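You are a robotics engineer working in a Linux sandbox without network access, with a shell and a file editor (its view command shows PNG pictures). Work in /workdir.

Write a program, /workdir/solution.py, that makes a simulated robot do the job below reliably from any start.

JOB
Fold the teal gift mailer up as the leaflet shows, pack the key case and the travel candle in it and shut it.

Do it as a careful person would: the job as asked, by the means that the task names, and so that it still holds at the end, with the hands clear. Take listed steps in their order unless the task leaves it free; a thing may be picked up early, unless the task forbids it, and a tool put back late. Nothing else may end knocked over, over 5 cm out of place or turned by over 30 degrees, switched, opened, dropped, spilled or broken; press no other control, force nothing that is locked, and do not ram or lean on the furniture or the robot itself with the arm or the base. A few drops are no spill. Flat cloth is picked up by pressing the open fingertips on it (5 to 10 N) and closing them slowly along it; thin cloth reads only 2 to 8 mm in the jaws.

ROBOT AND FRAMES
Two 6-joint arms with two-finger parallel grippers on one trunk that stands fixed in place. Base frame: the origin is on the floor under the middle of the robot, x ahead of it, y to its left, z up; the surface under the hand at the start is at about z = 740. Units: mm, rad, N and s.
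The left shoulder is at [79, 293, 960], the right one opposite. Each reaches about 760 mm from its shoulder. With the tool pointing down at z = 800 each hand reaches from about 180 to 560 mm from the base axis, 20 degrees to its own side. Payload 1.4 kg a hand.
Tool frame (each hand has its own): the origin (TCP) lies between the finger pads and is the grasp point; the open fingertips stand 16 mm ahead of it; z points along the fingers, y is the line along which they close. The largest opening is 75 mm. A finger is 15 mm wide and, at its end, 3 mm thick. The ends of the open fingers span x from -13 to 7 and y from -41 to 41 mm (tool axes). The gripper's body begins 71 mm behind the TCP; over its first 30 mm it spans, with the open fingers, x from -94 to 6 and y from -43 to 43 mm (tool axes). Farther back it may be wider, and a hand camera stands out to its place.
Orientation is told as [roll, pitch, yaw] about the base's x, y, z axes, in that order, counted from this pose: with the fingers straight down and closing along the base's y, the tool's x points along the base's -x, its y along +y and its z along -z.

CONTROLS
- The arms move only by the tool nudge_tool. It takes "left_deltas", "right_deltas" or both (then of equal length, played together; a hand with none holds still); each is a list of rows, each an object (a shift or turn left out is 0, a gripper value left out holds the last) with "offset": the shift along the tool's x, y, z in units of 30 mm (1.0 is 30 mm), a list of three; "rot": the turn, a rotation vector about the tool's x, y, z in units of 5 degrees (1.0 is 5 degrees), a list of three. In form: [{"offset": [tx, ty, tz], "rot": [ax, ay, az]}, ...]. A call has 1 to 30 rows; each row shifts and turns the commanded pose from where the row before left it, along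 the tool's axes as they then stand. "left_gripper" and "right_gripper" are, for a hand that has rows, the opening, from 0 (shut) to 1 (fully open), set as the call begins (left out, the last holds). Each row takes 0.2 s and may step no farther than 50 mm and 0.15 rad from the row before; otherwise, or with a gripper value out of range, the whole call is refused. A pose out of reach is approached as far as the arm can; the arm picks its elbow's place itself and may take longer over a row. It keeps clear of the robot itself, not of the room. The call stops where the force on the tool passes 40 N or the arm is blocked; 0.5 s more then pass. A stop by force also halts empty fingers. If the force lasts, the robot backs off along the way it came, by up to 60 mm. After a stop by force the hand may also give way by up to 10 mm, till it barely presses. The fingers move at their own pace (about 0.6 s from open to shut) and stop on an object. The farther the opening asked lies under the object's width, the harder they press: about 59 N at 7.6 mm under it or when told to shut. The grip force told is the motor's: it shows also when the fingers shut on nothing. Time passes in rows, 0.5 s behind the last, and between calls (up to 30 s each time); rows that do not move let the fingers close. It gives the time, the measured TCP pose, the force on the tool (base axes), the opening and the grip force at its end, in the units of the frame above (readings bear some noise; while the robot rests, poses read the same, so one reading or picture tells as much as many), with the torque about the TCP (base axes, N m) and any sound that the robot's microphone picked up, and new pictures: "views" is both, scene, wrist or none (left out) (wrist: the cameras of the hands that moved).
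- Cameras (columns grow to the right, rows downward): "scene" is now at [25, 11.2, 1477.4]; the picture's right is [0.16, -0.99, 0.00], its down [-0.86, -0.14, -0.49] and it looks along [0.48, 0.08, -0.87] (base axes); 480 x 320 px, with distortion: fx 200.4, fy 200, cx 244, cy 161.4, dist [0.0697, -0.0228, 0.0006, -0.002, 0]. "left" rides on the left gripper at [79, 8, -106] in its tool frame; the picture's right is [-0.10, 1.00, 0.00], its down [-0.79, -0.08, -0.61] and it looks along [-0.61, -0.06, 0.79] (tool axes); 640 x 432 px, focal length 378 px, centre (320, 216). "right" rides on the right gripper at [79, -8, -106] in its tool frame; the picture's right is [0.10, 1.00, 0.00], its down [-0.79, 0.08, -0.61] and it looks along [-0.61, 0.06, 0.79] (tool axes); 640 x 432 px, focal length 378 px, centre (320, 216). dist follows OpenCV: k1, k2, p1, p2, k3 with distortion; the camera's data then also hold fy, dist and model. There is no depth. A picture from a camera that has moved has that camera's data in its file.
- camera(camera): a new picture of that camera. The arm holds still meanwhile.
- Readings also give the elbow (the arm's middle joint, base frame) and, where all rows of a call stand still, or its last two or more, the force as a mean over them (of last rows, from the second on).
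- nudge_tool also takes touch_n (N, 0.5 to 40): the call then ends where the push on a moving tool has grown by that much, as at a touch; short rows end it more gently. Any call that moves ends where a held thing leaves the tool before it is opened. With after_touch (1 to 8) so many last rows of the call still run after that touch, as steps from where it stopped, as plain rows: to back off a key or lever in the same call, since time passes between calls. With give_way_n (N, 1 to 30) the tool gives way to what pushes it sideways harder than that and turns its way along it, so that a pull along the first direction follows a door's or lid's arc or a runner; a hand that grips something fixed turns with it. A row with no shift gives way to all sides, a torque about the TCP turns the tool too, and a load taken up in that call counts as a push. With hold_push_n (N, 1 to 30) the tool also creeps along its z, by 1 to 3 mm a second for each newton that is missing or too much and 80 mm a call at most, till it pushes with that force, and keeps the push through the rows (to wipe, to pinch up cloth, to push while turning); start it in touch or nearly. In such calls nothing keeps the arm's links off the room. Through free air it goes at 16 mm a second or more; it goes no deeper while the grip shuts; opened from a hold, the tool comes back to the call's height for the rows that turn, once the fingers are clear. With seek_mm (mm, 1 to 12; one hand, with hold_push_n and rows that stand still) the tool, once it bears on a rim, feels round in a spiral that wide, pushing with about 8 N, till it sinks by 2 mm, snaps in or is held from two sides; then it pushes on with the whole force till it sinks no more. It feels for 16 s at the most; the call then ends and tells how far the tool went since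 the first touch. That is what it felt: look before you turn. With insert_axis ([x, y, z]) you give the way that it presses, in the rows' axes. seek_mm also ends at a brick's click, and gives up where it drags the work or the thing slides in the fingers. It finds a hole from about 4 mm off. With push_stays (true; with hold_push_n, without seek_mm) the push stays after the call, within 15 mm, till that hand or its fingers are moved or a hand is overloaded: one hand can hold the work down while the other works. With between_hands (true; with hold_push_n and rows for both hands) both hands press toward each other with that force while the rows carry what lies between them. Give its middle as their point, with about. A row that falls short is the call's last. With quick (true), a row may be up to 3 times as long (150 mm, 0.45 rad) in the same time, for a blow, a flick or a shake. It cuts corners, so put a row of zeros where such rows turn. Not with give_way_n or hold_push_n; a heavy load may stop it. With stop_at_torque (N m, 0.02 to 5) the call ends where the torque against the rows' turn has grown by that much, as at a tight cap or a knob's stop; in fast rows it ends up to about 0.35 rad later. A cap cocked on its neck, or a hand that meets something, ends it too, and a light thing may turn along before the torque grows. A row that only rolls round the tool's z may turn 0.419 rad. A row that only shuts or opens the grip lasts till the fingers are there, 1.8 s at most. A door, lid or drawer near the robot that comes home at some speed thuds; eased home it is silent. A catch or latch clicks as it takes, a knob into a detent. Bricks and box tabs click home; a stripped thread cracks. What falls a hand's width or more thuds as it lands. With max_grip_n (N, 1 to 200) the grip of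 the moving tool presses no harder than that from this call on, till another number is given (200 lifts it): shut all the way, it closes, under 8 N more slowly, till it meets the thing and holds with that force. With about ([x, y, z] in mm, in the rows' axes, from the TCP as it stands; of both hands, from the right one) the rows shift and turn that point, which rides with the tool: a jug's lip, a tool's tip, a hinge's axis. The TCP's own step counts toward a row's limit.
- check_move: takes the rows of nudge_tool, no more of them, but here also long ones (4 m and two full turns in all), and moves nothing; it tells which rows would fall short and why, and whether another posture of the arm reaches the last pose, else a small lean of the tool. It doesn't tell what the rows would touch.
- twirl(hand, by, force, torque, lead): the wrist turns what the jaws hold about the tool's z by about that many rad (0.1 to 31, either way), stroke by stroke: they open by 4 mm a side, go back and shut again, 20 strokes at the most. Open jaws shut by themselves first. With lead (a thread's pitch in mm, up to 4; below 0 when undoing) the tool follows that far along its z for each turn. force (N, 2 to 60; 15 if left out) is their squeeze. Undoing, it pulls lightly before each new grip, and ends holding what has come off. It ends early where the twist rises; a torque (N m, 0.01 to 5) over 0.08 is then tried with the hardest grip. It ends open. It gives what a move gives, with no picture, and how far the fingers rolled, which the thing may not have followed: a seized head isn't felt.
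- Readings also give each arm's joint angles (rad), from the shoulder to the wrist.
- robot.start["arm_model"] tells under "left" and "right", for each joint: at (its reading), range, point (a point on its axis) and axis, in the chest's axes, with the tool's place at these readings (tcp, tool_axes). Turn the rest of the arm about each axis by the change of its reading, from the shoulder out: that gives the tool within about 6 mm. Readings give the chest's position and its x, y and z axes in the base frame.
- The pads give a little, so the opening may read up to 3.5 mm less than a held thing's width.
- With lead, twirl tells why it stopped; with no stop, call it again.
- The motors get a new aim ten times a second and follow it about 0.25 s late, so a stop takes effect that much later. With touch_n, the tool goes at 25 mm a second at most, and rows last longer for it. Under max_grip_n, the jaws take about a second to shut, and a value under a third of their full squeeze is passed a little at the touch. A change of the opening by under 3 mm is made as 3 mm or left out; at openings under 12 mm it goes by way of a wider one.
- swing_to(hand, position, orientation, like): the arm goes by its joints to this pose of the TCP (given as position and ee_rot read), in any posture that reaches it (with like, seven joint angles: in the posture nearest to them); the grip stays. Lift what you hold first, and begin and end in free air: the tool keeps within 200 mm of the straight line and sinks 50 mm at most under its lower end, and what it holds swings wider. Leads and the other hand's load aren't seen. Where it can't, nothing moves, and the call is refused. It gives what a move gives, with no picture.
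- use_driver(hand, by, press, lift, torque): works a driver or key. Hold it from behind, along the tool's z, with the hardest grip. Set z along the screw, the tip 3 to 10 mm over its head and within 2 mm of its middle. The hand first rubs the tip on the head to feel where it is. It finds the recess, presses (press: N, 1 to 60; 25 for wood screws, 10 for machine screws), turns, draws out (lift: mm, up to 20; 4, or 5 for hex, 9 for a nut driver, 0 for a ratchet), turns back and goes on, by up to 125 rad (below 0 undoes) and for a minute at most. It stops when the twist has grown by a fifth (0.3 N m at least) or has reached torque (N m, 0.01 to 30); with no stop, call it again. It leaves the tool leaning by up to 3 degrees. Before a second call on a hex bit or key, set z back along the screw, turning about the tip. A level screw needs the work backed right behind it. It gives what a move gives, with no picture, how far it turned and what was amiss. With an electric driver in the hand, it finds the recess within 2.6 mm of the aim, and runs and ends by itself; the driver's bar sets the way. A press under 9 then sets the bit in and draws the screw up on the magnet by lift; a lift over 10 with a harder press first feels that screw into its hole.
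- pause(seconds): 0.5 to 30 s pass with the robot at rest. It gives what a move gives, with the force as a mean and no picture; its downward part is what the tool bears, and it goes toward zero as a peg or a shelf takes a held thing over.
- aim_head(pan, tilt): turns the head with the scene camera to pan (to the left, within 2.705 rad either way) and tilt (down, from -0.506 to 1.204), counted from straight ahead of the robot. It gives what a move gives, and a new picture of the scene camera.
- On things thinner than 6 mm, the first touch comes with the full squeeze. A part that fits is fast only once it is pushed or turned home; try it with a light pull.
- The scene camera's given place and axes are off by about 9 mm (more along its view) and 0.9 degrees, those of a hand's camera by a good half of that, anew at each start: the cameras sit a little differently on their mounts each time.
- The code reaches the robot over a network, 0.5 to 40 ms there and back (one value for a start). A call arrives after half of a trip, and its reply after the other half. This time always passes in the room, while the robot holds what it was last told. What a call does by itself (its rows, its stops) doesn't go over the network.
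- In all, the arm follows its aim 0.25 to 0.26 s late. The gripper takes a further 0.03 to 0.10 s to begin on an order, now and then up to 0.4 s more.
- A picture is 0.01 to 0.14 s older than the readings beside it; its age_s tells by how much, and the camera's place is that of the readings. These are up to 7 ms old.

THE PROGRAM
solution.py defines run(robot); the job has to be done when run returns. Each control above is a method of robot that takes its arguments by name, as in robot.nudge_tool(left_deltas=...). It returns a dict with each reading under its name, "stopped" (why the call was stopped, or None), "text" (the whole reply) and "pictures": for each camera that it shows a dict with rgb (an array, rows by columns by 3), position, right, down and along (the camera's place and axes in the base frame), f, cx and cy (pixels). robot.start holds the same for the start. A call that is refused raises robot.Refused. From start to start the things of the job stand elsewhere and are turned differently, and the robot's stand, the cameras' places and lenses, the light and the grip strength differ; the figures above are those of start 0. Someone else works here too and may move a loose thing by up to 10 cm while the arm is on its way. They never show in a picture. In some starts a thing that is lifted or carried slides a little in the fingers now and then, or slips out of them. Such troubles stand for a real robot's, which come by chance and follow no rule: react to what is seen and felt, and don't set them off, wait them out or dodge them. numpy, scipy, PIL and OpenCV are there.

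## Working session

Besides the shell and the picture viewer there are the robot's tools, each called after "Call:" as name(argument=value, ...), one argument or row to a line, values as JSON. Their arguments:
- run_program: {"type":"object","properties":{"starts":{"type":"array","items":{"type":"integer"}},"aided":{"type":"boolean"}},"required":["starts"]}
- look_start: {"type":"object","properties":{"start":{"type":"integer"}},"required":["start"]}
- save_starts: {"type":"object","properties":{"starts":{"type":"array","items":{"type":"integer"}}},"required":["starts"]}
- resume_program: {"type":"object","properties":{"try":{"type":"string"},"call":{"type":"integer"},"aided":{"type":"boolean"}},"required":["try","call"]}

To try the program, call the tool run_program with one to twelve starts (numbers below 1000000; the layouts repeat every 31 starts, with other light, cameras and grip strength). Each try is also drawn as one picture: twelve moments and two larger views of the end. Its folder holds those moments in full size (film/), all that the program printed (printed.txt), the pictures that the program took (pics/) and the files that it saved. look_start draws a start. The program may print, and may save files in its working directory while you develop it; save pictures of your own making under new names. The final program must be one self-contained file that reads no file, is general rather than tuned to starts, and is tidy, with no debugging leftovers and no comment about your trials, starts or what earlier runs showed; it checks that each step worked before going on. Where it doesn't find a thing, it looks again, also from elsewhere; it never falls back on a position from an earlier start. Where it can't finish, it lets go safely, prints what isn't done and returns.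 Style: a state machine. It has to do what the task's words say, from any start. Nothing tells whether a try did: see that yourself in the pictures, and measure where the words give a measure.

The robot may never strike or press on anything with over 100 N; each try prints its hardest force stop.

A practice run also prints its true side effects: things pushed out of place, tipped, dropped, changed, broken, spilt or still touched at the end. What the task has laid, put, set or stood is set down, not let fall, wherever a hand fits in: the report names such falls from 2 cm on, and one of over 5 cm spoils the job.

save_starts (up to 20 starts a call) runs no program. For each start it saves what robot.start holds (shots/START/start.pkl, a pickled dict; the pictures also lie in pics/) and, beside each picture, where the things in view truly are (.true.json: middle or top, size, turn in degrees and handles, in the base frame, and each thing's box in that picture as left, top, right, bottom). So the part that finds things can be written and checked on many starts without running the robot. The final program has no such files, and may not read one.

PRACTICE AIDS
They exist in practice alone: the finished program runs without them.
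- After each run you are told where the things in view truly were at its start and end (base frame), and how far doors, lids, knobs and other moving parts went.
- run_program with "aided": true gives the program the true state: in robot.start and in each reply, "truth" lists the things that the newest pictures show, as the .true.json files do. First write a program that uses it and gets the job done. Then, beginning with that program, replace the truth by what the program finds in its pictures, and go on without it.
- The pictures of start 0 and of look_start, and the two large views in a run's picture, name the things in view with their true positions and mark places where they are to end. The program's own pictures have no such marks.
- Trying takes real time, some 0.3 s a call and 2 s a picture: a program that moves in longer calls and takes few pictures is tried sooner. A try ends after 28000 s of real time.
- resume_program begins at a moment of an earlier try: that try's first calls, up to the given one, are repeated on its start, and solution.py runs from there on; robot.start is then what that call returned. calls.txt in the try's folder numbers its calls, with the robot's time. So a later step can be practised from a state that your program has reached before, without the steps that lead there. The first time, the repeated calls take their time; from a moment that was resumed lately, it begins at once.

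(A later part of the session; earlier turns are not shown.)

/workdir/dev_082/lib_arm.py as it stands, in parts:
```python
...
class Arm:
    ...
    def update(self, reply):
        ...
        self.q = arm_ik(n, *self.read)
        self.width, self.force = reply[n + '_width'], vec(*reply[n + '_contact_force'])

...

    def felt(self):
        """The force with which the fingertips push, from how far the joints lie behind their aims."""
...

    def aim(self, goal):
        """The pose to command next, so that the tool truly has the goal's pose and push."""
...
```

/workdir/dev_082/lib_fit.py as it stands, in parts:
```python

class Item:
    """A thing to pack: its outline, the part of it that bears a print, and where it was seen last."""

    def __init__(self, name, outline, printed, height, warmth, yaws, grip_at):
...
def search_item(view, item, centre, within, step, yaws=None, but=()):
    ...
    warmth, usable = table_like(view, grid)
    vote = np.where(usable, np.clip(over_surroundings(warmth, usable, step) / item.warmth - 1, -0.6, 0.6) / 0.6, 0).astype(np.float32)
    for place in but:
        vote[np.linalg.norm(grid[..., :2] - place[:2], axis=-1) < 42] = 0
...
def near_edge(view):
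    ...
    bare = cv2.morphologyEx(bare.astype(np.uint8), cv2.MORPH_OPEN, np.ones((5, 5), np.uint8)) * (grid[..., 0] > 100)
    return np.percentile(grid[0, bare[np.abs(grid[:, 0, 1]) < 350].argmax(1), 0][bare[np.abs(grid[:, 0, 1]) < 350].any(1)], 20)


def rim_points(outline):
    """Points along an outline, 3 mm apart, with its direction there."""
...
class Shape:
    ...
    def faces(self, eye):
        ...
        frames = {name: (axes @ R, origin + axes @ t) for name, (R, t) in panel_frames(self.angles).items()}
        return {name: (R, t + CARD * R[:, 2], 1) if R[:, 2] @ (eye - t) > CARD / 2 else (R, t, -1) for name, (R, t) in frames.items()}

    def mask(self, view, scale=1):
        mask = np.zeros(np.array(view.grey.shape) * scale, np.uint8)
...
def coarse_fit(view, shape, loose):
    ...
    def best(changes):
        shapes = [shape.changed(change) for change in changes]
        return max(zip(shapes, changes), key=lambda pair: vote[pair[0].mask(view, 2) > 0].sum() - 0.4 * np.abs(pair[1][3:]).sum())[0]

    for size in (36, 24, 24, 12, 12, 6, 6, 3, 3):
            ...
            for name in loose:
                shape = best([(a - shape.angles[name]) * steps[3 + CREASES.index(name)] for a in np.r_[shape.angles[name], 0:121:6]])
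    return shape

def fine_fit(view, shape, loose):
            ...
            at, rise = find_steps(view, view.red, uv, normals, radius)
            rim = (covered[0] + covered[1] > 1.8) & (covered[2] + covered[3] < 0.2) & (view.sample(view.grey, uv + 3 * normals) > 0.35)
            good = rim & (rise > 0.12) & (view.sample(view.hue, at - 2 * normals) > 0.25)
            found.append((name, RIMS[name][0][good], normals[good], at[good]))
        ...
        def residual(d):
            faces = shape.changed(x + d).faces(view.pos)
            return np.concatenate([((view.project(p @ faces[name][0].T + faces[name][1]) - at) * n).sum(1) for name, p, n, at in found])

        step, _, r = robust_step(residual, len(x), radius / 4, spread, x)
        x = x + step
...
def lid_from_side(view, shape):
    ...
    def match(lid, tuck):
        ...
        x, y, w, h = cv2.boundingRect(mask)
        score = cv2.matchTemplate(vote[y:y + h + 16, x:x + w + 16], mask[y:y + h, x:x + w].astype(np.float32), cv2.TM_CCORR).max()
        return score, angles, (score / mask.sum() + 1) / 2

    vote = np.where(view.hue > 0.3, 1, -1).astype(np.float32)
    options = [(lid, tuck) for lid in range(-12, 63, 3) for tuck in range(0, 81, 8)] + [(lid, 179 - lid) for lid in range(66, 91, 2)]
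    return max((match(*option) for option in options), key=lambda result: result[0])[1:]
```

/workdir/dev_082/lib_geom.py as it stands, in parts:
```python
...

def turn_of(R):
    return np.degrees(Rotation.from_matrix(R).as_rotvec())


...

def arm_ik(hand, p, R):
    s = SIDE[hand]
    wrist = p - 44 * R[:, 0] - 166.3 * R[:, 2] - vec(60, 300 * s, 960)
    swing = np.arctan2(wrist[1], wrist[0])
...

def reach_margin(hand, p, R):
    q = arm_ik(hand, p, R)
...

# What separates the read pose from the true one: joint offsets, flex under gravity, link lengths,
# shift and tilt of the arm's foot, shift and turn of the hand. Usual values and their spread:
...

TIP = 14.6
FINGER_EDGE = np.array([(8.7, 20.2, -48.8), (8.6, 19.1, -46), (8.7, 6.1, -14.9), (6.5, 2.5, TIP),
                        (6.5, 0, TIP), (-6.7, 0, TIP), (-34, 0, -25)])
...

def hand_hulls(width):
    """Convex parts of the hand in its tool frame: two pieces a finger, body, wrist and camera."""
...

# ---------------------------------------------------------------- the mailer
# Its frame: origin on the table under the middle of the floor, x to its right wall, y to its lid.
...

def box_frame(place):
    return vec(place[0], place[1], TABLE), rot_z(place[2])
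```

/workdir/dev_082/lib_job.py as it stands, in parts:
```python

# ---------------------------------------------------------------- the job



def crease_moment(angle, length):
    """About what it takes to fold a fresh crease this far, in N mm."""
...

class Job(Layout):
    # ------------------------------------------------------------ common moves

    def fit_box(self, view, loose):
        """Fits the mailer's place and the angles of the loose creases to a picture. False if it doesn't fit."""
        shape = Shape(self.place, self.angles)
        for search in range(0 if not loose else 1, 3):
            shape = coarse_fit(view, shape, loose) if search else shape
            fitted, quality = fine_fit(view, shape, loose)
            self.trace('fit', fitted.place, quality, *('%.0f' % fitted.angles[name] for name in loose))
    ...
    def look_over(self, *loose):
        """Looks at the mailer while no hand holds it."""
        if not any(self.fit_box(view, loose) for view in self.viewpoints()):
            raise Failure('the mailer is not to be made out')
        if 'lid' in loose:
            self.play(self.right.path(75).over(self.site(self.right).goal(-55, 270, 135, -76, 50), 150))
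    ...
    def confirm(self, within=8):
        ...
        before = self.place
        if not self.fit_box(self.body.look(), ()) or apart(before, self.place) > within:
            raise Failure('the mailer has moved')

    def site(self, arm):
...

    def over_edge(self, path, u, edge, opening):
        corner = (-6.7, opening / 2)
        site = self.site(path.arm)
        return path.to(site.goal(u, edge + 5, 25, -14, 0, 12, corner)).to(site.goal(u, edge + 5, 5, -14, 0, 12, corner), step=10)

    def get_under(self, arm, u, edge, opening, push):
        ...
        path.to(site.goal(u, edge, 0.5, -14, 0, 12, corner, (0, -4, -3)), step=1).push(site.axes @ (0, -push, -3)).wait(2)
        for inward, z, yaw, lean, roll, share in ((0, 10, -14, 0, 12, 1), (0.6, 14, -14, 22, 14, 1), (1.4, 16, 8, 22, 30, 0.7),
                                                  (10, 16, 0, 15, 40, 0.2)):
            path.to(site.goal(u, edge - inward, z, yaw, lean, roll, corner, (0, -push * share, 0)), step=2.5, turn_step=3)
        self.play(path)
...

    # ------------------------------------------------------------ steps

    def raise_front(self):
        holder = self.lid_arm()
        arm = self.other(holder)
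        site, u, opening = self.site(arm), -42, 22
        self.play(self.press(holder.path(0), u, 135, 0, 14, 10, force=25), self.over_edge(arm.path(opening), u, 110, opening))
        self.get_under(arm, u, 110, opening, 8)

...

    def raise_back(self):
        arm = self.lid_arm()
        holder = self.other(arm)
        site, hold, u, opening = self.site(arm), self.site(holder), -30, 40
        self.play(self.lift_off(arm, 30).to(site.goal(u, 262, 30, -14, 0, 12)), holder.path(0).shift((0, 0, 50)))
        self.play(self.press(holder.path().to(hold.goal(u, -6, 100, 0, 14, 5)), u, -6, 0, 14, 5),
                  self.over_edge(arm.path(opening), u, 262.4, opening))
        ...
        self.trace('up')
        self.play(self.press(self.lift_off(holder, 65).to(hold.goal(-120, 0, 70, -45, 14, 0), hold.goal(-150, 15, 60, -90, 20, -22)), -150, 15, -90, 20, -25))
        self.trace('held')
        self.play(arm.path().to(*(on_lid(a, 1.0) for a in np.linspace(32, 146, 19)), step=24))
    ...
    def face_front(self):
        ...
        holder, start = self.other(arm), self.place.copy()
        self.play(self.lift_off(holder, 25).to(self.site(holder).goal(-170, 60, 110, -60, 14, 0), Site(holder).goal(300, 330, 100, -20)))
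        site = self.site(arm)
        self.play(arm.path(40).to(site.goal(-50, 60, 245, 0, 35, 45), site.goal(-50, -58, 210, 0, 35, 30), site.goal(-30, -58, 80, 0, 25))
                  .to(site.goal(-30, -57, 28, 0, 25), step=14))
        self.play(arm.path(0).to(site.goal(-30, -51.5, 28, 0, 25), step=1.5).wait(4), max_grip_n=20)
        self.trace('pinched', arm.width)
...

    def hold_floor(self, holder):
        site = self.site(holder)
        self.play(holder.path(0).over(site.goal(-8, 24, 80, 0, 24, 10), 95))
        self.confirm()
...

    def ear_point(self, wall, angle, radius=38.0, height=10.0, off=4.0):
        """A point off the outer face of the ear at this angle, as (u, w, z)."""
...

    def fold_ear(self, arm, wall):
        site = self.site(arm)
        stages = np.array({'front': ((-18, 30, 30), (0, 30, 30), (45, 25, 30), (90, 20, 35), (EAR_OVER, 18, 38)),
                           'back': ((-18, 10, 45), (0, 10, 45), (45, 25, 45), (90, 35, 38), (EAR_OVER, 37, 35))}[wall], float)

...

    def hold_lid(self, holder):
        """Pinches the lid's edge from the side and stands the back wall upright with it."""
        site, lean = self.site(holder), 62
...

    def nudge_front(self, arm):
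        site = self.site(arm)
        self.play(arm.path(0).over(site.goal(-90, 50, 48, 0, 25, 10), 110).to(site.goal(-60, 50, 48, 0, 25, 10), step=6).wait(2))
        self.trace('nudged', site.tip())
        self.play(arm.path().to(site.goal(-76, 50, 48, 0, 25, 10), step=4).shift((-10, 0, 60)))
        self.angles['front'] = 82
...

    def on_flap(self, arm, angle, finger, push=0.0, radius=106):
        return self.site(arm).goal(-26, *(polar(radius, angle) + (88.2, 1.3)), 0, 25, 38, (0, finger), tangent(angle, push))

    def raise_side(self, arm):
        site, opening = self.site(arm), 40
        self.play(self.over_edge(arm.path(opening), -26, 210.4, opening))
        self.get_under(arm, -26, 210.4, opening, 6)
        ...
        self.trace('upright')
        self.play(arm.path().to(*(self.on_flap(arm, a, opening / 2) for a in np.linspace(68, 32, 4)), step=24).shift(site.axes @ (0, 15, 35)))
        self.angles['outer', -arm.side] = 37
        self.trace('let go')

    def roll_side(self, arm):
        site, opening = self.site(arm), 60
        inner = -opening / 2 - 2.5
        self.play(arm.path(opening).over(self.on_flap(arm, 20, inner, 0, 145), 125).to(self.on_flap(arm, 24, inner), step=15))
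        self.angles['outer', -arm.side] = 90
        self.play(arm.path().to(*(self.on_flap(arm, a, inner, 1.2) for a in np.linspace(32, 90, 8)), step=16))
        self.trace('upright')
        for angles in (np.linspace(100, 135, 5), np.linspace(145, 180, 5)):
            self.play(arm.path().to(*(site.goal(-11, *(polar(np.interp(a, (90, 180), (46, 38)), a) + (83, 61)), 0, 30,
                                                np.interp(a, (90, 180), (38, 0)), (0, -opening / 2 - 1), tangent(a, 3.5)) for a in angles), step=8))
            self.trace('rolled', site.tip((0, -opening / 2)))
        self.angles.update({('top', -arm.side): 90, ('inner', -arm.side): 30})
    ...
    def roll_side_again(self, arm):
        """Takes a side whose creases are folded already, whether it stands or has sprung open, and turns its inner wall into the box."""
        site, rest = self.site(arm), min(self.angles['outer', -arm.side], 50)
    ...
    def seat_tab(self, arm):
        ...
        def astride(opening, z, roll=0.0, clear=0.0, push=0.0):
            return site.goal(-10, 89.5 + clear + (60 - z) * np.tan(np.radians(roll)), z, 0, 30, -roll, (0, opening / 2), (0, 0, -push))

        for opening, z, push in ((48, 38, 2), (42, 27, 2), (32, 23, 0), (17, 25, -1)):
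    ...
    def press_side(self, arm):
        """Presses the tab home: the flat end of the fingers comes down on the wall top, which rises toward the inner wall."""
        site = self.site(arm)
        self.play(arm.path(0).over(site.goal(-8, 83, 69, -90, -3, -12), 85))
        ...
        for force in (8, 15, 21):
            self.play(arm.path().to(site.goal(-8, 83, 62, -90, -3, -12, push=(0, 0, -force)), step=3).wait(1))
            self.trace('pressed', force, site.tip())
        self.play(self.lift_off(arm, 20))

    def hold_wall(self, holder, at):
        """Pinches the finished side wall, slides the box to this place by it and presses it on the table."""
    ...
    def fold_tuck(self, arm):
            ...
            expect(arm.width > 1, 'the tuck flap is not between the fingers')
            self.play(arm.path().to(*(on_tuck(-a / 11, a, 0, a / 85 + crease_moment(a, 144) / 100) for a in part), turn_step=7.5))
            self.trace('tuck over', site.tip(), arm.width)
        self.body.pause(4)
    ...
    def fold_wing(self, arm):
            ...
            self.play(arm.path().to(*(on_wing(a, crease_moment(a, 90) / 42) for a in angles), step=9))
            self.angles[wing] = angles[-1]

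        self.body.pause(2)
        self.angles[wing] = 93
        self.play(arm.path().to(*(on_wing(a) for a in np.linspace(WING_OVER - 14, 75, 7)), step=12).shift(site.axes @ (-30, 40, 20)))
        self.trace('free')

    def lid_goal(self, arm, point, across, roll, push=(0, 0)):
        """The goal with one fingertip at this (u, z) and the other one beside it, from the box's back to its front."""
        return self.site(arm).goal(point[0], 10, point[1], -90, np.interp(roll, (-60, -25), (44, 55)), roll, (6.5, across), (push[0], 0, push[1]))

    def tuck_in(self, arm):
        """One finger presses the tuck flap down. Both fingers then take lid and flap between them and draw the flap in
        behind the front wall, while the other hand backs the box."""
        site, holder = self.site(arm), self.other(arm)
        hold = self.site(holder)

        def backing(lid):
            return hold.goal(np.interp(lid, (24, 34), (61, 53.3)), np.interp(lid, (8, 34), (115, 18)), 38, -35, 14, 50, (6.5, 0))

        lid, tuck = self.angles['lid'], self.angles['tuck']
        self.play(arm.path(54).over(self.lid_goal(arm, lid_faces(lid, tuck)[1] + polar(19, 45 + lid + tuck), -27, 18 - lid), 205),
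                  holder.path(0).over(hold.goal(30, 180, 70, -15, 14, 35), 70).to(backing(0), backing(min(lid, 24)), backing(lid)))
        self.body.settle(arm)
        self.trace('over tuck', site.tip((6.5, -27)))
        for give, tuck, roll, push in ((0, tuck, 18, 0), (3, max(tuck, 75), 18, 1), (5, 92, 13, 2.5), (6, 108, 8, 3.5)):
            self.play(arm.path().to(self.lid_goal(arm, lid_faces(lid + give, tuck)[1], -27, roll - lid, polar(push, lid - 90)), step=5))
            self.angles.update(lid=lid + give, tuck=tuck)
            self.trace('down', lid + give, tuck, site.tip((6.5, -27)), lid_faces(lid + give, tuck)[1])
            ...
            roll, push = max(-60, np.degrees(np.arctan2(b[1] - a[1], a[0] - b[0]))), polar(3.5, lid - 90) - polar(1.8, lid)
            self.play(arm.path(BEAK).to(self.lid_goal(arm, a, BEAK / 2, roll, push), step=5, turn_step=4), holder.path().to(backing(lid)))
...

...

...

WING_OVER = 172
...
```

```bash
cd /workdir && python3 - <<'EOF'
import re
def sub(path, old, new, count=1):
    s = open(path).read()
    assert s.count(old) >= 1, (path, old)
    if count == 1: assert s.count(old) == 1, (path, old, s.count(old))
    open(path, 'w').write(s.replace(old, new))

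# ---- geometry: move the helpers that only the dev tools use
g = open('dev/lib_geom.py').read()
a = g.index('def reach_margin'); b = g.index('# What separates the read pose')
reach = g[a:b]; g = g[:a] + g[b:]
a = g.index('def hand_hulls'); b = g.index('# ---------------------------------------------------------------- the mailer')
hulls = g[a:b]; g = g[:a] + g[b:]
g = '''"""Folds the gift mailer as its leaflet shows, packs the travel candle and the key case in it and shuts it.

The flat blank is found with the scene camera and serves as a target for calibrating both arms and all cameras.
From then on a model of the mailer's panels is fitted to a picture after each fold, which checks that fold and
tells the hands where the next one is. The order of the work is the state machine at the end of this file.
"""
''' + g
g = g.replace('''def arm_ik(hand, p, R):
''', '''def arm_ik(hand, p, R):
    """The joint angles at which the tool reads this pose."""
''')
g = g.replace('''def turn_of(R):
''', '''def turn_of(R):
    """Rotation vector in degrees of a rotation matrix."""
''')
g = g.replace('''def box_frame(place):
''', '''def box_frame(place):
    """Origin and axes of the mailer at the place (x, y, yaw)."""
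''')
g = g.replace('''TIP = 14.6
FINGER_EDGE''', '''TIP = 14.6      # how far the fingertips stand ahead of the TCP
FINGER_EDGE''')
open('dev/lib_geom.py', 'w').write(g)
open('dev/extra.py', 'w').write(reach + hulls)

# ---- arm
s = open('dev/lib_arm.py').read()
a = s.index('    def felt(self)'); b = s.index('    def aim(self, goal)')
s = s[:a] + s[b:]
s = s.replace("self.width, self.force = reply[n + '_width'], vec(*reply[n + '_contact_force'])", "self.width = reply[n + '_width']")
open('dev/lib_arm.py', 'w').write(s)

# ---- layout
sub('dev/lib_open.py', "(Failure, robot.Refused)", "(Failure, robot.Refused, ValueError, cv2.error)")
sub('dev/lib_open.py', '''    def viewpoints(self):''', '''    def hands_aside(self, *at):
        self.play(*(self.aside(arm, *at) for arm in self.arms))

    def viewpoints(self):''')
sub('dev/lib_open.py', "self.play(*(self.aside(arm, ahead, out) for arm in self.arms))", "self.hands_aside(ahead, out)")
sub('dev/lib_open.py', '''            yield view
        self.play(*(self.aside(arm) for arm in self.arms))''', '''            yield view
        self.hands_aside()''')
sub('dev/lib_run.py', "self.play(*(self.aside(arm) for arm in self.arms))", "self.hands_aside()", 0)
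sub('dev/lib_run.py', '''        self.side_wall(self.left)
''', '''        self.side_wall(self.left)
        self.hands_aside()
''')
sub('dev/lib_run.py', '''        self.hold_lid(holder)
''', '''        self.hold_lid(holder)
        self.fit_box(self.body.look(), ())
''')

# ---- job
sub('dev/lib_job.py', '''            self.play(arm.path().to(site.goal(-8, 83, 62, -90, -3, -12, push=(0, 0, -force)), step=3).wait(1))
            self.trace('pressed', force, site.tip())
''', '''            if not self.attempt(self.play, arm.path().to(site.goal(-8, 83, 62, -90, -3, -12, push=(0, 0, -force)), step=3).wait(1)):
                break
            self.trace('pressed', force, site.tip())
''')
s = open('dev/lib_job.py').read()
s = s[:s.index('\n\nWING_OVER = 172')]
s = s.replace('''# ---------------------------------------------------------------- the job



''', '''# ---------------------------------------------------------------- folding and packing

WING_OVER = 172     # folded card springs back, so wings and ears are folded well past their places
EAR_OVER = 143
BEAK = 38           # the opening with which the fingers span lid and tuck flap


''')
open('dev/lib_job.py', 'w').write(s)
sub('dev/lib_open.py', "PACKING_LEAN = 35\n", "FRONT_ON = (420, 0)         # where the mailer is worked on once its front wall faces the robot\nPACKING_LEAN = 35\n")
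EOF
head -20 dev/dry.py; grep -n "felt\|\.force\|reach_margin\|hand_hulls" dev/*.py /tmp/b1.py | cut -c1-160; awk 'length > 130 {print FILENAME": "FNR": "length}' dev/lib_*.py
```

```text
# offline dry run: perfect arms, prints reach margins and clearances for each play()
import sys,pickle
src=''.join(open('/workdir/dev/'+f).read() for f in ('lib_geom.py','lib_see.py','lib_fit.py','lib_arm.py','lib_open.py','lib_job.py','lib_run.py') if __import__('os').path.exists('/workdir/dev/'+f))
exec(src)
from scipy.spatial import ConvexHull
np.set_printoptions(precision=1,suppress=True,linewidth=170)
def short(c): return c[:2] if isinstance(c, str) else ''.join(w[0] for w in c[0].split()) + 'LR'[c[1] > 0]
PTS={}
for n,(pa,at,ax,ol) in PANELS.items():
    g=np.stack(np.meshgrid(np.arange(ol[:,0].min(),ol[:,0].max(),6),np.arange(ol[:,1].min(),ol[:,1].max(),6)),-1).reshape(-1,2)
    g=[p for p in g if cv2.pointPolygonTest(ol.astype('f4'),tuple(map(float,p)),False)>0]
    for a,b in zip(ol,np.roll(ol,-1,0)): g+=list(np.linspace(a,b,int(np.linalg.norm(b-a)/2.5)+2))
    PTS[n]=np.c_[np.array(g),np.full(len(g),1.3)]
HC={}
def hulls(w):
    w=round(w)
    if w not in HC:
        H=hand_hulls(w);pts=[]
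        for h in H:
            c=ConvexHull(h)
dev/dry.py:18:        H=hand_hulls(w);pts=[]
dev/dry.py:79:        for h in hand_hulls(a.width):polys.append((h@g[1].T+g[0],col,False))
dev/extra.py:1:def reach_margin(hand, p, R):
dev/extra.py:6:def hand_hulls(width):
dev/lib_fit.py: 46: 134
dev/lib_fit.py: 112: 134
dev/lib_fit.py: 130: 133
dev/lib_fit.py: 136: 133
dev/lib_fit.py: 151: 135
dev/lib_fit.py: 158: 136
dev/lib_fit.py: 175: 133
dev/lib_job.py: 144: 158
dev/lib_job.py: 157: 137
dev/lib_job.py: 159: 138
dev/lib_job.py: 248: 142
dev/lib_job.py: 261: 148
dev/lib_job.py: 268: 137
dev/lib_job.py: 289: 135
dev/lib_job.py: 317: 132
dev/lib_job.py: 385: 133
dev/lib_job.py: 390: 146
dev/lib_job.py: 403: 131
dev/lib_job.py: 407: 136
dev/lib_job.py: 413: 138
dev/lib_open.py: 174: 131
dev/lib_run.py: 61: 140
```

```bash
cd /workdir && python3 - <<'EOF'
def sub(path, old, new):
    s = open(path).read()
    assert s.count(old) == 1, (path, old, s.count(old))
    open(path, 'w').write(s.replace(old, new))
sub('dev/dry.py', "'lib_job.py','lib_run.py')", "'lib_job.py','lib_run.py','extra.py')")

F = 'dev/lib_fit.py'
sub(F, "\n\nclass Item:", "\n\n# ---------------------------------------------------------------- the items and the table in a picture\n\nclass Item:")
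sub(F, """    vote = np.where(usable, np.clip(over_surroundings(warmth, usable, step) / item.warmth - 1, -0.6, 0.6) / 0.6, 0).astype(np.float32)
""", """    vote = np.clip(over_surroundings(warmth, usable, step) / item.warmth - 1, -0.6, 0.6) / 0.6
    vote = np.where(usable, vote, 0).astype(np.float32)
""")
sub(F, """    return np.percentile(grid[0, bare[np.abs(grid[:, 0, 1]) < 350].argmax(1), 0][bare[np.abs(grid[:, 0, 1]) < 350].any(1)], 20)


""", """    ahead = bare[np.abs(grid[:, 0, 1]) < 350]
    return np.percentile(grid[0, ahead.argmax(1), 0][ahead.any(1)], 20)


# ---------------------------------------------------------------- the half-folded mailer in a picture

""")
sub(F, """        return {name: (R, t + CARD * R[:, 2], 1) if R[:, 2] @ (eye - t) > CARD / 2 else (R, t, -1) for name, (R, t) in frames.items()}
""", """        return {name: (R, t + CARD * R[:, 2], 1) if R[:, 2] @ (eye - t) > CARD / 2 else (R, t, -1)
                for name, (R, t) in frames.items()}
""")
sub(F, """        shapes = [shape.changed(change) for change in changes]
        return max(zip(shapes, changes), key=lambda pair: vote[pair[0].mask(view, 2) > 0].sum() - 0.4 * np.abs(pair[1][3:]).sum())[0]
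""", """        return shape.changed(max(changes, key=lambda by: vote[shape.changed(by).mask(view, 2) > 0].sum()
                                 - 0.4 * np.abs(by[3:]).sum()))
""")
sub(F, """                shape = best([(a - shape.angles[name]) * steps[3 + CREASES.index(name)] for a in np.r_[shape.angles[name], 0:121:6]])
""", """                now = shape.angles[name]
                shape = best([(angle - now) * steps[3 + CREASES.index(name)] for angle in np.r_[now, 0:121:6]])
""")
sub(F, """            rim = (covered[0] + covered[1] > 1.8) & (covered[2] + covered[3] < 0.2) & (view.sample(view.grey, uv + 3 * normals) > 0.35)
""", """            rim = (covered[0] + covered[1] > 1.8) & (covered[2] + covered[3] < 0.2) \\
                & (view.sample(view.grey, uv + 3 * normals) > 0.35)
""")
sub(F, """            return np.concatenate([((view.project(p @ faces[name][0].T + faces[name][1]) - at) * n).sum(1) for name, p, n, at in found])
""", """            return np.concatenate([((view.project(p @ faces[name][0].T + faces[name][1]) - at) * n).sum(1)
                                   for name, p, n, at in found])
""")
sub(F, """        score = cv2.matchTemplate(vote[y:y + h + 16, x:x + w + 16], mask[y:y + h, x:x + w].astype(np.float32), cv2.TM_CCORR).max()
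""", """        profile = mask[y:y + h, x:x + w].astype(np.float32)
        score = cv2.matchTemplate(vote[y:y + h + 16, x:x + w + 16], profile, cv2.TM_CCORR).max()
""")
sub(F, """    options = [(lid, tuck) for lid in range(-12, 63, 3) for tuck in range(0, 81, 8)] + [(lid, 179 - lid) for lid in range(66, 91, 2)]
    return max((match(*option) for option in options), key=lambda result: result[0])[1:]
""", """    standing = [(lid, tuck) for lid in range(-12, 63, 3) for tuck in range(0, 81, 8)]
    tucked_in = [(lid, 179 - lid) for lid in range(66, 91, 2)]
    return max((match(*option) for option in standing + tucked_in), key=lambda result: result[0])[1:]
""")

S = 'dev/lib_see.py'
sub(S, '''def image_normals(view, points, tangents, pos, axes):
''', '''def image_normals(view, points, tangents, pos, axes):
    """Where these points of an edge lie in the picture, and the edge's normals there."""
''')
sub(S, '"""Along each normal: where the layer rises most, by how much, and the point\'s offsets."""', '"""Along each normal: where the layer rises most, and by how much."""')

O = 'dev/lib_open.py'
sub(O, '''HEAD = (0.0, 1.05)
PIVOT = vec(0, 60, 0)       # the blank is turned about this point of it
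LOOKS = ((130, -50, 5, 0), (70, -20, 15, 20), (70, -90, 0, -10), (90, -70, 25, 10), (60, 0, 5, 35))  # height, yaw, lean, roll
PRESS_POINTS = np.array(mirrored([(0, -72), (105, -73), (178, 0), (120, 0), (105, 75), (92, 168), (35, 228)]) + [(0, 60)], float)
''', '''HEAD = (0.0, 1.05)          # pan and tilt
PIVOT = vec(0, 60, 0)       # the blank is turned about this point of it
# Height, yaw, lean and roll of a hand that looks at the blank, and the points by which the blank may be drawn along.
LOOKS = ((130, -50, 5, 0), (70, -20, 15, 20), (70, -90, 0, -10), (90, -70, 25, 10), (60, 0, 5, 35))
PRESS_POINTS = vec(*mirrored([(0, -72), (105, -73), (178, 0), (120, 0), (105, 75), (92, 168), (35, 228)]), (0, 60))
''')
sub(O, '''                self.play(*(arm.path(0).over((way[0][0] + (0, 0, 18), way[0][1], NO_PUSH), 50) for arm, way in ways.items()))
                self.play(*(arm.path().shift((0, 0, -18), step=9).push((0, 0, -6)).to(*way, step=16) for arm, way in ways.items()))
''', '''                self.play(*(arm.path(0).over((way[0][0] + (0, 0, 18), way[0][1], NO_PUSH), 50) for arm, way in ways.items()))
                self.play(*(arm.path().shift((0, 0, -18), step=9).push((0, 0, -6)).to(*way, step=16)
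                            for arm, way in ways.items()))
''')
sub(O, '''        if apart(before, self.place) > 4:
            raise Failure('the blank has been moved')
        if min(counts) < 2:
            raise Failure('the blank does not show clearly')
''', '''        expect(apart(before, self.place) <= 4, 'the blank has been moved')
        expect(min(counts) >= 2, 'the blank does not show clearly')
''')
sub(O, '''        if score < 0.45 or np.linalg.norm(place[:2] - item.place[:2]) > 22:
            raise Failure('the %s is no longer where it was seen' % item.name)
''', '''        expect(score > 0.45 and np.linalg.norm(place[:2] - item.place[:2]) < 22, 'the %s is no longer there' % item.name)
''')
sub(O, '''        if arm.tip()[2] > TABLE + 13:
            raise Failure('the fingers have come down on the %s' % item.name)
''', '''        expect(arm.tip()[2] < TABLE + 13, 'the fingers have come down on the %s' % item.name)
''')
sub(O, '''        if not -6 < arm.width - item.width < 3:
            raise Failure('the %s is not in the hand' % item.name)
''', '''        expect(-6 < arm.width - item.width < 3, 'the %s is not in the hand' % item.name)
''')
sub(O, '''        if not grasp:
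            raise Failure('the %s is out of reach' % item.name)
''', '''        expect(grasp, 'the %s is out of reach' % item.name)
''')
sub(O, '''    def find_blank(self):
''', '''    def find_blank(self):
        """Learns where the flat blank lies, and gives the picture that showed it."""
''')
sub(O, '''    def fit_mounts(self):
''', '''    def fit_mounts(self):
        """Learns how each hand's camera sits, from its fingers against the table."""
''')
sub(O, '''    def slide_blank(self):
''', '''    def slide_blank(self):
        """Makes the best stroke that the arms reach."""
''')
sub(O, '''    def find(self, item):
''', '''    def find(self, item):
        """Learns where the item lies, and gives the picture that showed it."""
''')

J = 'dev/lib_job.py'
sub(J, '''class Job(Layout):
    # ------------------------------------------------------------ common moves
''', '''class Job(Layout):
    """The moves that fold the mailer, pack it and shut it."""

    # ------------------------------------------------------------ looking and common moves
''')
sub(J, '''        for search in range(0 if not loose else 1, 3):
            shape = coarse_fit(view, shape, loose) if search else shape
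''', '''        for search in (True, True) if loose else (False, True, True):
            shape = coarse_fit(view, shape, loose) if search else shape
''')
sub(J, '''        if not any(self.fit_box(view, loose) for view in self.viewpoints()):
            raise Failure('the mailer is not to be made out')
''', '''        expect(any(self.fit_box(view, loose) for view in self.viewpoints()), 'the mailer is not to be made out')
''')
sub(J, '''        if not self.fit_box(self.body.look(), ()) or apart(before, self.place) > within:
            raise Failure('the mailer has moved')
''', '''        expect(self.fit_box(self.body.look(), ()) and apart(before, self.place) < within, 'the mailer has moved')
''')
sub(J, '''    def over_edge(self, path, u, edge, opening):
        corner = (-6.7, opening / 2)
        site = self.site(path.arm)
        return path.to(site.goal(u, edge + 5, 25, -14, 0, 12, corner)).to(site.goal(u, edge + 5, 5, -14, 0, 12, corner), step=10)
''', '''    def over_edge(self, path, u, edge, opening):
        """Adds to the path: brings the outer finger just beyond the flat card's edge."""
        high, low = (self.site(path.arm).goal(u, edge + 5, z, -14, 0, 12, (-6.7, opening / 2)) for z in (25, 5))
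        return path.to(high).to(low, step=10)
''')
sub(J, '''        for inward, z, yaw, lean, roll, share in ((0, 10, -14, 0, 12, 1), (0.6, 14, -14, 22, 14, 1), (1.4, 16, 8, 22, 30, 0.7),
                                                  (10, 16, 0, 15, 40, 0.2)):
''', '''        for inward, z, yaw, lean, roll, share in ((0, 10, -14, 0, 12, 1), (0.6, 14, -14, 22, 14, 1),
                                                  (1.4, 16, 8, 22, 30, 0.7), (10, 16, 0, 15, 40, 0.2)):
''')
# common moves that stood among the steps
s = open(J).read()
a = s.index('    def hold_floor(self'); b = s.index('    def ear_point(self')
moved = s[a:b]; s = s[:a] + s[b:]
s = s.replace('''    def over_edge(self, path''', moved + '''    def over_edge(self, path''')
open(J, 'w').write(s)
sub(J, '''    # ------------------------------------------------------------ steps

    def raise_front(self):
''', '''    # ------------------------------------------------------------ front wall, back wall and ears

    def raise_front(self):
        """Sweeps the front wall up and over. The other hand holds the blank, first far from the crease, then on the floor."""
''')
sub(J, '''        self.play(self.press(holder.path(0), u, 135, 0, 14, 10, force=25), self.over_edge(arm.path(opening), u, 110, opening))
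''', '''        self.play(self.press(holder.path(0), u, 135, 0, 14, 10, force=25), self.over_edge(arm.path(opening), u, 110, opening))
''')
sub(J, '''    def raise_back(self):
''', '''    def raise_back(self):
        """Sweeps the back wall up and over, with the lid as a lever. The other hand holds the floor, then a side flap."""
''')
sub(J, '''        self.play(self.press(self.lift_off(holder, 65).to(hold.goal(-120, 0, 70, -45, 14, 0), hold.goal(-150, 15, 60, -90, 20, -22)), -150, 15, -90, 20, -25))
''', '''        to_flap = self.lift_off(holder, 65).to(hold.goal(-120, 0, 70, -45, 14, 0), hold.goal(-150, 15, 60, -90, 20, -22))
        self.play(self.press(to_flap, -150, 15, -90, 20, -25))
''')
sub(J, '''        self.play(self.lift_off(holder, 25).to(self.site(holder).goal(-170, 60, 110, -60, 14, 0), Site(holder).goal(300, 330, 100, -20)))
        site = self.site(arm)
        self.play(arm.path(40).to(site.goal(-50, 60, 245, 0, 35, 45), site.goal(-50, -58, 210, 0, 35, 30), site.goal(-30, -58, 80, 0, 25))
                  .to(site.goal(-30, -57, 28, 0, 25), step=14))
''', '''        site, hold = self.site(arm), self.site(holder)
        self.play(self.lift_off(holder, 25).to(hold.goal(-170, 60, 110, -60, 14, 0), Site(holder).goal(300, 330, 100, -20)))
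        self.play(arm.path(40).to(site.goal(-50, 60, 245, 0, 35, 45), site.goal(-50, -58, 210, 0, 35, 30))
                  .to(site.goal(-30, -58, 80, 0, 25)).to(site.goal(-30, -57, 28, 0, 25), step=14))
''')
sub(J, '''    def hold_floor(self, holder):
''', '''    def hold_floor(self, holder):
        """Holds the mailer down by its floor, after a last look at where it lies."""
''')
sub(J, '''    def fold_ear(self, arm, wall):
        site = self.site(arm)
''', '''    def fold_ear(self, arm, wall):
        """Sweeps this wall's ear in with the shut fingertips; the stages tell lean and roll at each angle of the ear."""
        site = self.site(arm)
''')
sub(J, '''    def hold_lid(self, holder):
''', '''    # ------------------------------------------------------------ side walls

    def hold_lid(self, holder):
''')
sub(J, '''    def nudge_front(self, arm):
''', '''    def nudge_front(self, arm):
        """Pushes the front wall upright, so that its ears leave room for the wall top."""
''')
sub(J, '''        self.play(arm.path(0).over(site.goal(-90, 50, 48, 0, 25, 10), 110).to(site.goal(-60, 50, 48, 0, 25, 10), step=6).wait(2))
''', '''        self.play(arm.path(0).over(site.goal(-90, 50, 48, 0, 25, 10), 110)
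                  .to(site.goal(-60, 50, 48, 0, 25, 10), step=6).wait(2))
''')
sub(J, '''    def on_flap(self, arm, angle, finger, push=0.0, radius=106):
''', '''    def on_flap(self, arm, angle, finger, push=0.0, radius=106):
        """The goal with one finger under the side flap (outer wall, top and inner wall as one) at this angle."""
''')
sub(J, '''    def raise_side(self, arm):
''', '''    def raise_side(self, arm):
        """Creases a side flap, so that it stays half raised."""
''')
sub(J, '''        self.play(arm.path().to(*(self.on_flap(arm, a, opening / 2) for a in np.linspace(68, 32, 4)), step=24).shift(site.axes @ (0, 15, 35)))
''', '''        self.play(arm.path().to(*(self.on_flap(arm, a, opening / 2) for a in np.linspace(68, 32, 4)), step=24)
                  .shift(site.axes @ (0, 15, 35)))
''')
sub(J, '''    def roll_side(self, arm):
        site, opening = self.site(arm), 60
        inner = -opening / 2 - 2.5
''', '''    def roll_side(self, arm):
        """The inner finger stands the flap up and rolls its end over into the box, till the outer finger backs the wall."""
        site, opening = self.site(arm), 60
        inner = -opening / 2 - 2.5

        def rolling(angle):
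            radius, roll = (np.interp(angle, (90, 180), ends) for ends in ((46, 38), (38, 0)))
            return site.goal(-11, *(polar(radius, angle) + (83, 61)), 0, 30, roll, (0, -opening / 2 - 1), tangent(angle, 3.5))

''')
sub(J, '''            self.play(arm.path().to(*(site.goal(-11, *(polar(np.interp(a, (90, 180), (46, 38)), a) + (83, 61)), 0, 30,
                                                np.interp(a, (90, 180), (38, 0)), (0, -opening / 2 - 1), tangent(a, 3.5)) for a in angles), step=8))
''', '''            self.play(arm.path().to(*map(rolling, angles), step=8))
''')
sub(J, '"""Takes a side whose creases are folded already, whether it stands or has sprung open, and turns its inner wall into the box."""',
       '"""Takes a side that was rolled before, whether it stands or has sprung open, and turns its inner wall into the box."""')
sub(J, '''            return site.goal(-10, 89.5 + clear + (60 - z) * np.tan(np.radians(roll)), z, 0, 30, -roll, (0, opening / 2), (0, 0, -push))
''', '''            w = 89.5 + clear + (60 - z) * np.tan(np.radians(roll))
            return site.goal(-10, w, z, 0, 30, -roll, (0, opening / 2), (0, 0, -push))
''')
sub(J, '''        """Presses the tab home: the flat end of the fingers comes down on the wall top, which rises toward the inner wall."""
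''', '''        """Presses the tab home, with the flat end of the fingers on the wall top."""
''')
sub(J, '''            if not self.attempt(self.play, arm.path().to(site.goal(-8, 83, 62, -90, -3, -12, push=(0, 0, -force)), step=3).wait(1)):
''', '''            on_top = site.goal(-8, 83, 62, -90, -3, -12, push=(0, 0, -force))
            if not self.attempt(self.play, arm.path().to(on_top, step=3).wait(1)):
''')
# packing before the lid, as in the order of work
s = open(J).read()
a = s.index('    def put_in(self')
packing = s[a:].rstrip('\n') + '\n\n'; s = s[:a].rstrip('\n') + '\n'
s = s.replace('    def hold_wall(self', '    # ------------------------------------------------------------ packing\n\n' + packing
              + '    # ------------------------------------------------------------ the lid\n\n    def hold_wall(self')
open(J, 'w').write(s)
sub(J, '''            self.angles[wing] = angles[-1]

''', '''            self.angles[wing] = angles[-1]
''')
sub(J, '''        self.play(arm.path().to(*(on_wing(a) for a in np.linspace(WING_OVER - 14, 75, 7)), step=12).shift(site.axes @ (-30, 40, 20)))
''', '''        self.play(arm.path().to(*map(on_wing, np.linspace(WING_OVER - 14, 75, 7)), step=12).shift(site.axes @ (-30, 40, 20)))
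''')
sub(J, '''        return self.site(arm).goal(point[0], 10, point[1], -90, np.interp(roll, (-60, -25), (44, 55)), roll, (6.5, across), (push[0], 0, push[1]))
''', '''        lean = np.interp(roll, (-60, -25), (44, 55))
        return self.site(arm).goal(point[0], 10, point[1], -90, lean, roll, (6.5, across), (push[0], 0, push[1]))
''')
sub(J, '''            return hold.goal(np.interp(lid, (24, 34), (61, 53.3)), np.interp(lid, (8, 34), (115, 18)), 38, -35, 14, 50, (6.5, 0))

        lid, tuck = self.angles['lid'], self.angles['tuck']
        self.play(arm.path(54).over(self.lid_goal(arm, lid_faces(lid, tuck)[1] + polar(19, 45 + lid + tuck), -27, 18 - lid), 205),
                  holder.path(0).over(hold.goal(30, 180, 70, -15, 14, 35), 70).to(backing(0), backing(min(lid, 24)), backing(lid)))
''', '''            u, w = np.interp(lid, (24, 34), (61, 53.3)), np.interp(lid, (8, 34), (115, 18))
            return hold.goal(u, w, 38, -35, 14, 50, (6.5, 0))

        lid, tuck = self.angles['lid'], self.angles['tuck']
        over_tuck = self.lid_goal(arm, lid_faces(lid, tuck)[1] + polar(19, 45 + lid + tuck), -27, 18 - lid)
        beside = hold.goal(30, 180, 70, -15, 14, 35)
        self.play(arm.path(54).over(over_tuck, 205),
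                  holder.path(0).over(beside, 70).to(backing(0), backing(min(lid, 24)), backing(lid)))
''')
sub(J, '''            self.play(arm.path().to(self.lid_goal(arm, lid_faces(lid + give, tuck)[1], -27, roll - lid, polar(push, lid - 90)), step=5))
''', '''            on_tuck = self.lid_goal(arm, lid_faces(lid + give, tuck)[1], -27, roll - lid, polar(push, lid - 90))
            self.play(arm.path().to(on_tuck, step=5))
''')
sub(J, '''            self.play(arm.path(BEAK).to(self.lid_goal(arm, a, BEAK / 2, roll, push), step=5, turn_step=4), holder.path().to(backing(lid)))
''', '''            self.play(arm.path(BEAK).to(self.lid_goal(arm, a, BEAK / 2, roll, push), step=5, turn_step=4),
                      holder.path().to(backing(lid)))
''')
sub(J, "backing(0), hold.goal(30, 180, 70, -15, 14, 35)))", "backing(0), beside))")
sub(J, '''        self.play(arm.path().to(*(on_lid(lid, 3.5) for lid in np.linspace(self.angles['lid'], 90, 4)[1:]), on_lid(90, 8), step=4))
''', '''        closing = [on_lid(lid, 3.5) for lid in np.linspace(self.angles['lid'], 90, 4)[1:]]
        self.play(arm.path().to(*closing, on_lid(90, 8), step=4))
''')
sub(J, '''            self.play(arm.path().to(*(on_tuck(-a / 11, a, 0, a / 85 + crease_moment(a, 144) / 100) for a in part), turn_step=7.5))
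''', '''            turning = [on_tuck(-a / 11, a, 0, a / 85 + crease_moment(a, 144) / 100) for a in part]
            self.play(arm.path().to(*turning, turn_step=7.5))
''')

R = 'dev/lib_run.py'
sub(R, '''            any(self.attempt(self.play, self.aside(arm, *at)) and self.attempt(self.body.renew_aim, arm) for at in ((280, 490), (360, 420)))
''', '''            for at in ((280, 490), (360, 420)):
                if self.attempt(self.play, self.aside(arm, *at)) and self.attempt(self.body.renew_aim, arm):
                    break
''')
sub(R, '''                back = vec(0, 0, 15) - 60 * arm.goal[1][:, 2]
                any(self.attempt(self.play, arm.path().shift(by, step=12)) for by in (back, (0, 0, 60)))
''', '''                if not self.attempt(self.play, arm.path().shift(vec(0, 0, 15) - 60 * arm.goal[1][:, 2], step=12)):
                    self.attempt(self.play, arm.path().shift((0, 0, 60), step=12))
''')
EOF
awk 'length > 128 {print FILENAME": "FNR": "length": "$0}' dev/lib_*.py | grep -v "self.trace"
```

```text
dev/lib_job.py: 213: 129:         self.play(arm.path().to(*(on_ear(a) for a in np.linspace(EAR_OVER - 12, 60, 6)), step=12).shift(site.axes @ (0, 45, 30)))
```

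```bash
cd /workdir && python3 - <<'EOF'
def sub(path, old, new):
    s = open(path).read()
    assert s.count(old) == 1, (path, old, s.count(old))
    open(path, 'w').write(s.replace(old, new))
sub('dev/lib_job.py', "self.play(arm.path().to(*(on_ear(a) for a in np.linspace(EAR_OVER - 12, 60, 6)), step=12)", "self.play(arm.path().to(*map(on_ear, np.linspace(EAR_OVER - 12, 60, 6)), step=12)")
EOF
cat > dev/tidy.py <<'EOF'
# python3 dev/tidy.py [out] : the library without its trace lines -> the final solution.py
import ast, sys, builtins
out = sys.argv[1] if len(sys.argv) > 1 else '/workdir/solution.py'
src = ''.join(open('/workdir/dev/lib_%s.py' % f).read() for f in ('geom', 'see', 'fit', 'arm', 'open', 'job', 'run'))
src = '\n'.join(l for l in src.split('\n') if not l.strip().startswith('self.trace('))
src = src.replace('''except self.mishaps as trouble:
            return False''', '''except self.mishaps:
            return False''')
src = src.rstrip('\n') + '\n\n\ndef run(robot):\n    Machine(robot).run()\n'
assert 'trace' not in src and 'truth' not in src and 'open(' not in src
tree = ast.parse(src)
loads = {n.id for n in ast.walk(tree) if isinstance(n, ast.Name) and isinstance(n.ctx, ast.Load)}
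attrs = {n.attr for n in ast.walk(tree) if isinstance(n, ast.Attribute) and isinstance(n.ctx, ast.Load)}
strings = {n.value for n in ast.walk(tree) if isinstance(n, ast.Constant) and isinstance(n.value, str)}
known = set(dir(builtins))
for n in ast.walk(tree):
    if isinstance(n, (ast.FunctionDef, ast.ClassDef)):
        known.add(n.name)
        if n.name not in loads | attrs | strings and not n.name.startswith('__') and n.name != 'run': print('unused', n.name)
    if isinstance(n, ast.Name) and isinstance(n.ctx, ast.Store): known.add(n.id)
    if isinstance(n, ast.arg): known.add(n.arg)
    if isinstance(n, ast.alias): known.add(n.asname or n.name); (n.asname or n.name) in loads or print('unused import', n.name)
    if isinstance(n, ast.ExceptHandler) and n.name: known.add(n.name)
    if isinstance(n, ast.Attribute) and isinstance(n.ctx, ast.Store) and n.attr not in attrs: print('unused attribute', n.attr)
    if isinstance(n, ast.FunctionDef):
        used = {m.id for m in ast.walk(n) if isinstance(m, ast.Name) and isinstance(m.ctx, ast.Load)}
        made = {m.id for m in ast.walk(n) if isinstance(m, ast.Name) and isinstance(m.ctx, ast.Store)} | {a.arg for a in n.args.args}
        if made - used - {'_', 'self'}: print('unused in', n.name, made - used - {'_', 'self'})
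for n in tree.body:
    if isinstance(n, ast.Assign):
        for t in ast.walk(n.targets[0]):
            if isinstance(t, ast.Name) and t.id not in loads: print('unused constant', t.id)
print('unknown names', loads - known, '| lines', src.count('\n'), '| longest', max(map(len, src.split('\n'))))
open(out, 'w').write(src)
EOF
python3 dev/tidy.py /tmp/final.py && cp -r dev dev_083
printf 'def experiment(j):\n    j.run()\n' > dev/x.py && dev/mk.sh dev/x.py && echo built
```

```text
unused in find_blank {'quality'}
unused in tuck_in {'site'}
unknown names set() | lines 1805 | longest 128
built
```

```bash
cd /workdir && python3 - <<'EOF'
def sub(path, old, new):
    s = open(path).read()
    assert s.count(old) == 1, (path, old, s.count(old))
    open(path, 'w').write(s.replace(old, new))
sub('dev/lib_open.py', '''            shape, quality = fine_fit(view, Shape(search_blank(view, place, 12, place[2] + np.arange(-4, 5.0), 2.0)[0]), ())
            self.trace('blank', shape.place, seen, quality)
''', '''            place, _ = search_blank(view, place, 12, place[2] + np.arange(-4, 5.0), 2.0)
            shape, _ = fine_fit(view, Shape(place), ())
            self.trace('blank', shape.place, seen)
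''')
sub('dev/lib_job.py', '''        site, holder = self.site(arm), self.other(arm)
        hold = self.site(holder)

        def backing''', '''        holder = self.other(arm)
        hold = self.site(holder)

        def backing''')
s = open('dev/lib_job.py').read()
a = s.index('def tuck_in'); b = s.index('def press_lid')
s = s[:a] + s[a:b].replace('site.tip(', 'self.site(arm).tip(') + s[b:]
open('dev/lib_job.py', 'w').write(s)
EOF
python3 dev/tidy.py /tmp/final.py; dev/mk.sh dev/x.py && echo built
```

```text
unknown names set() | lines 1806 | longest 128
built
```

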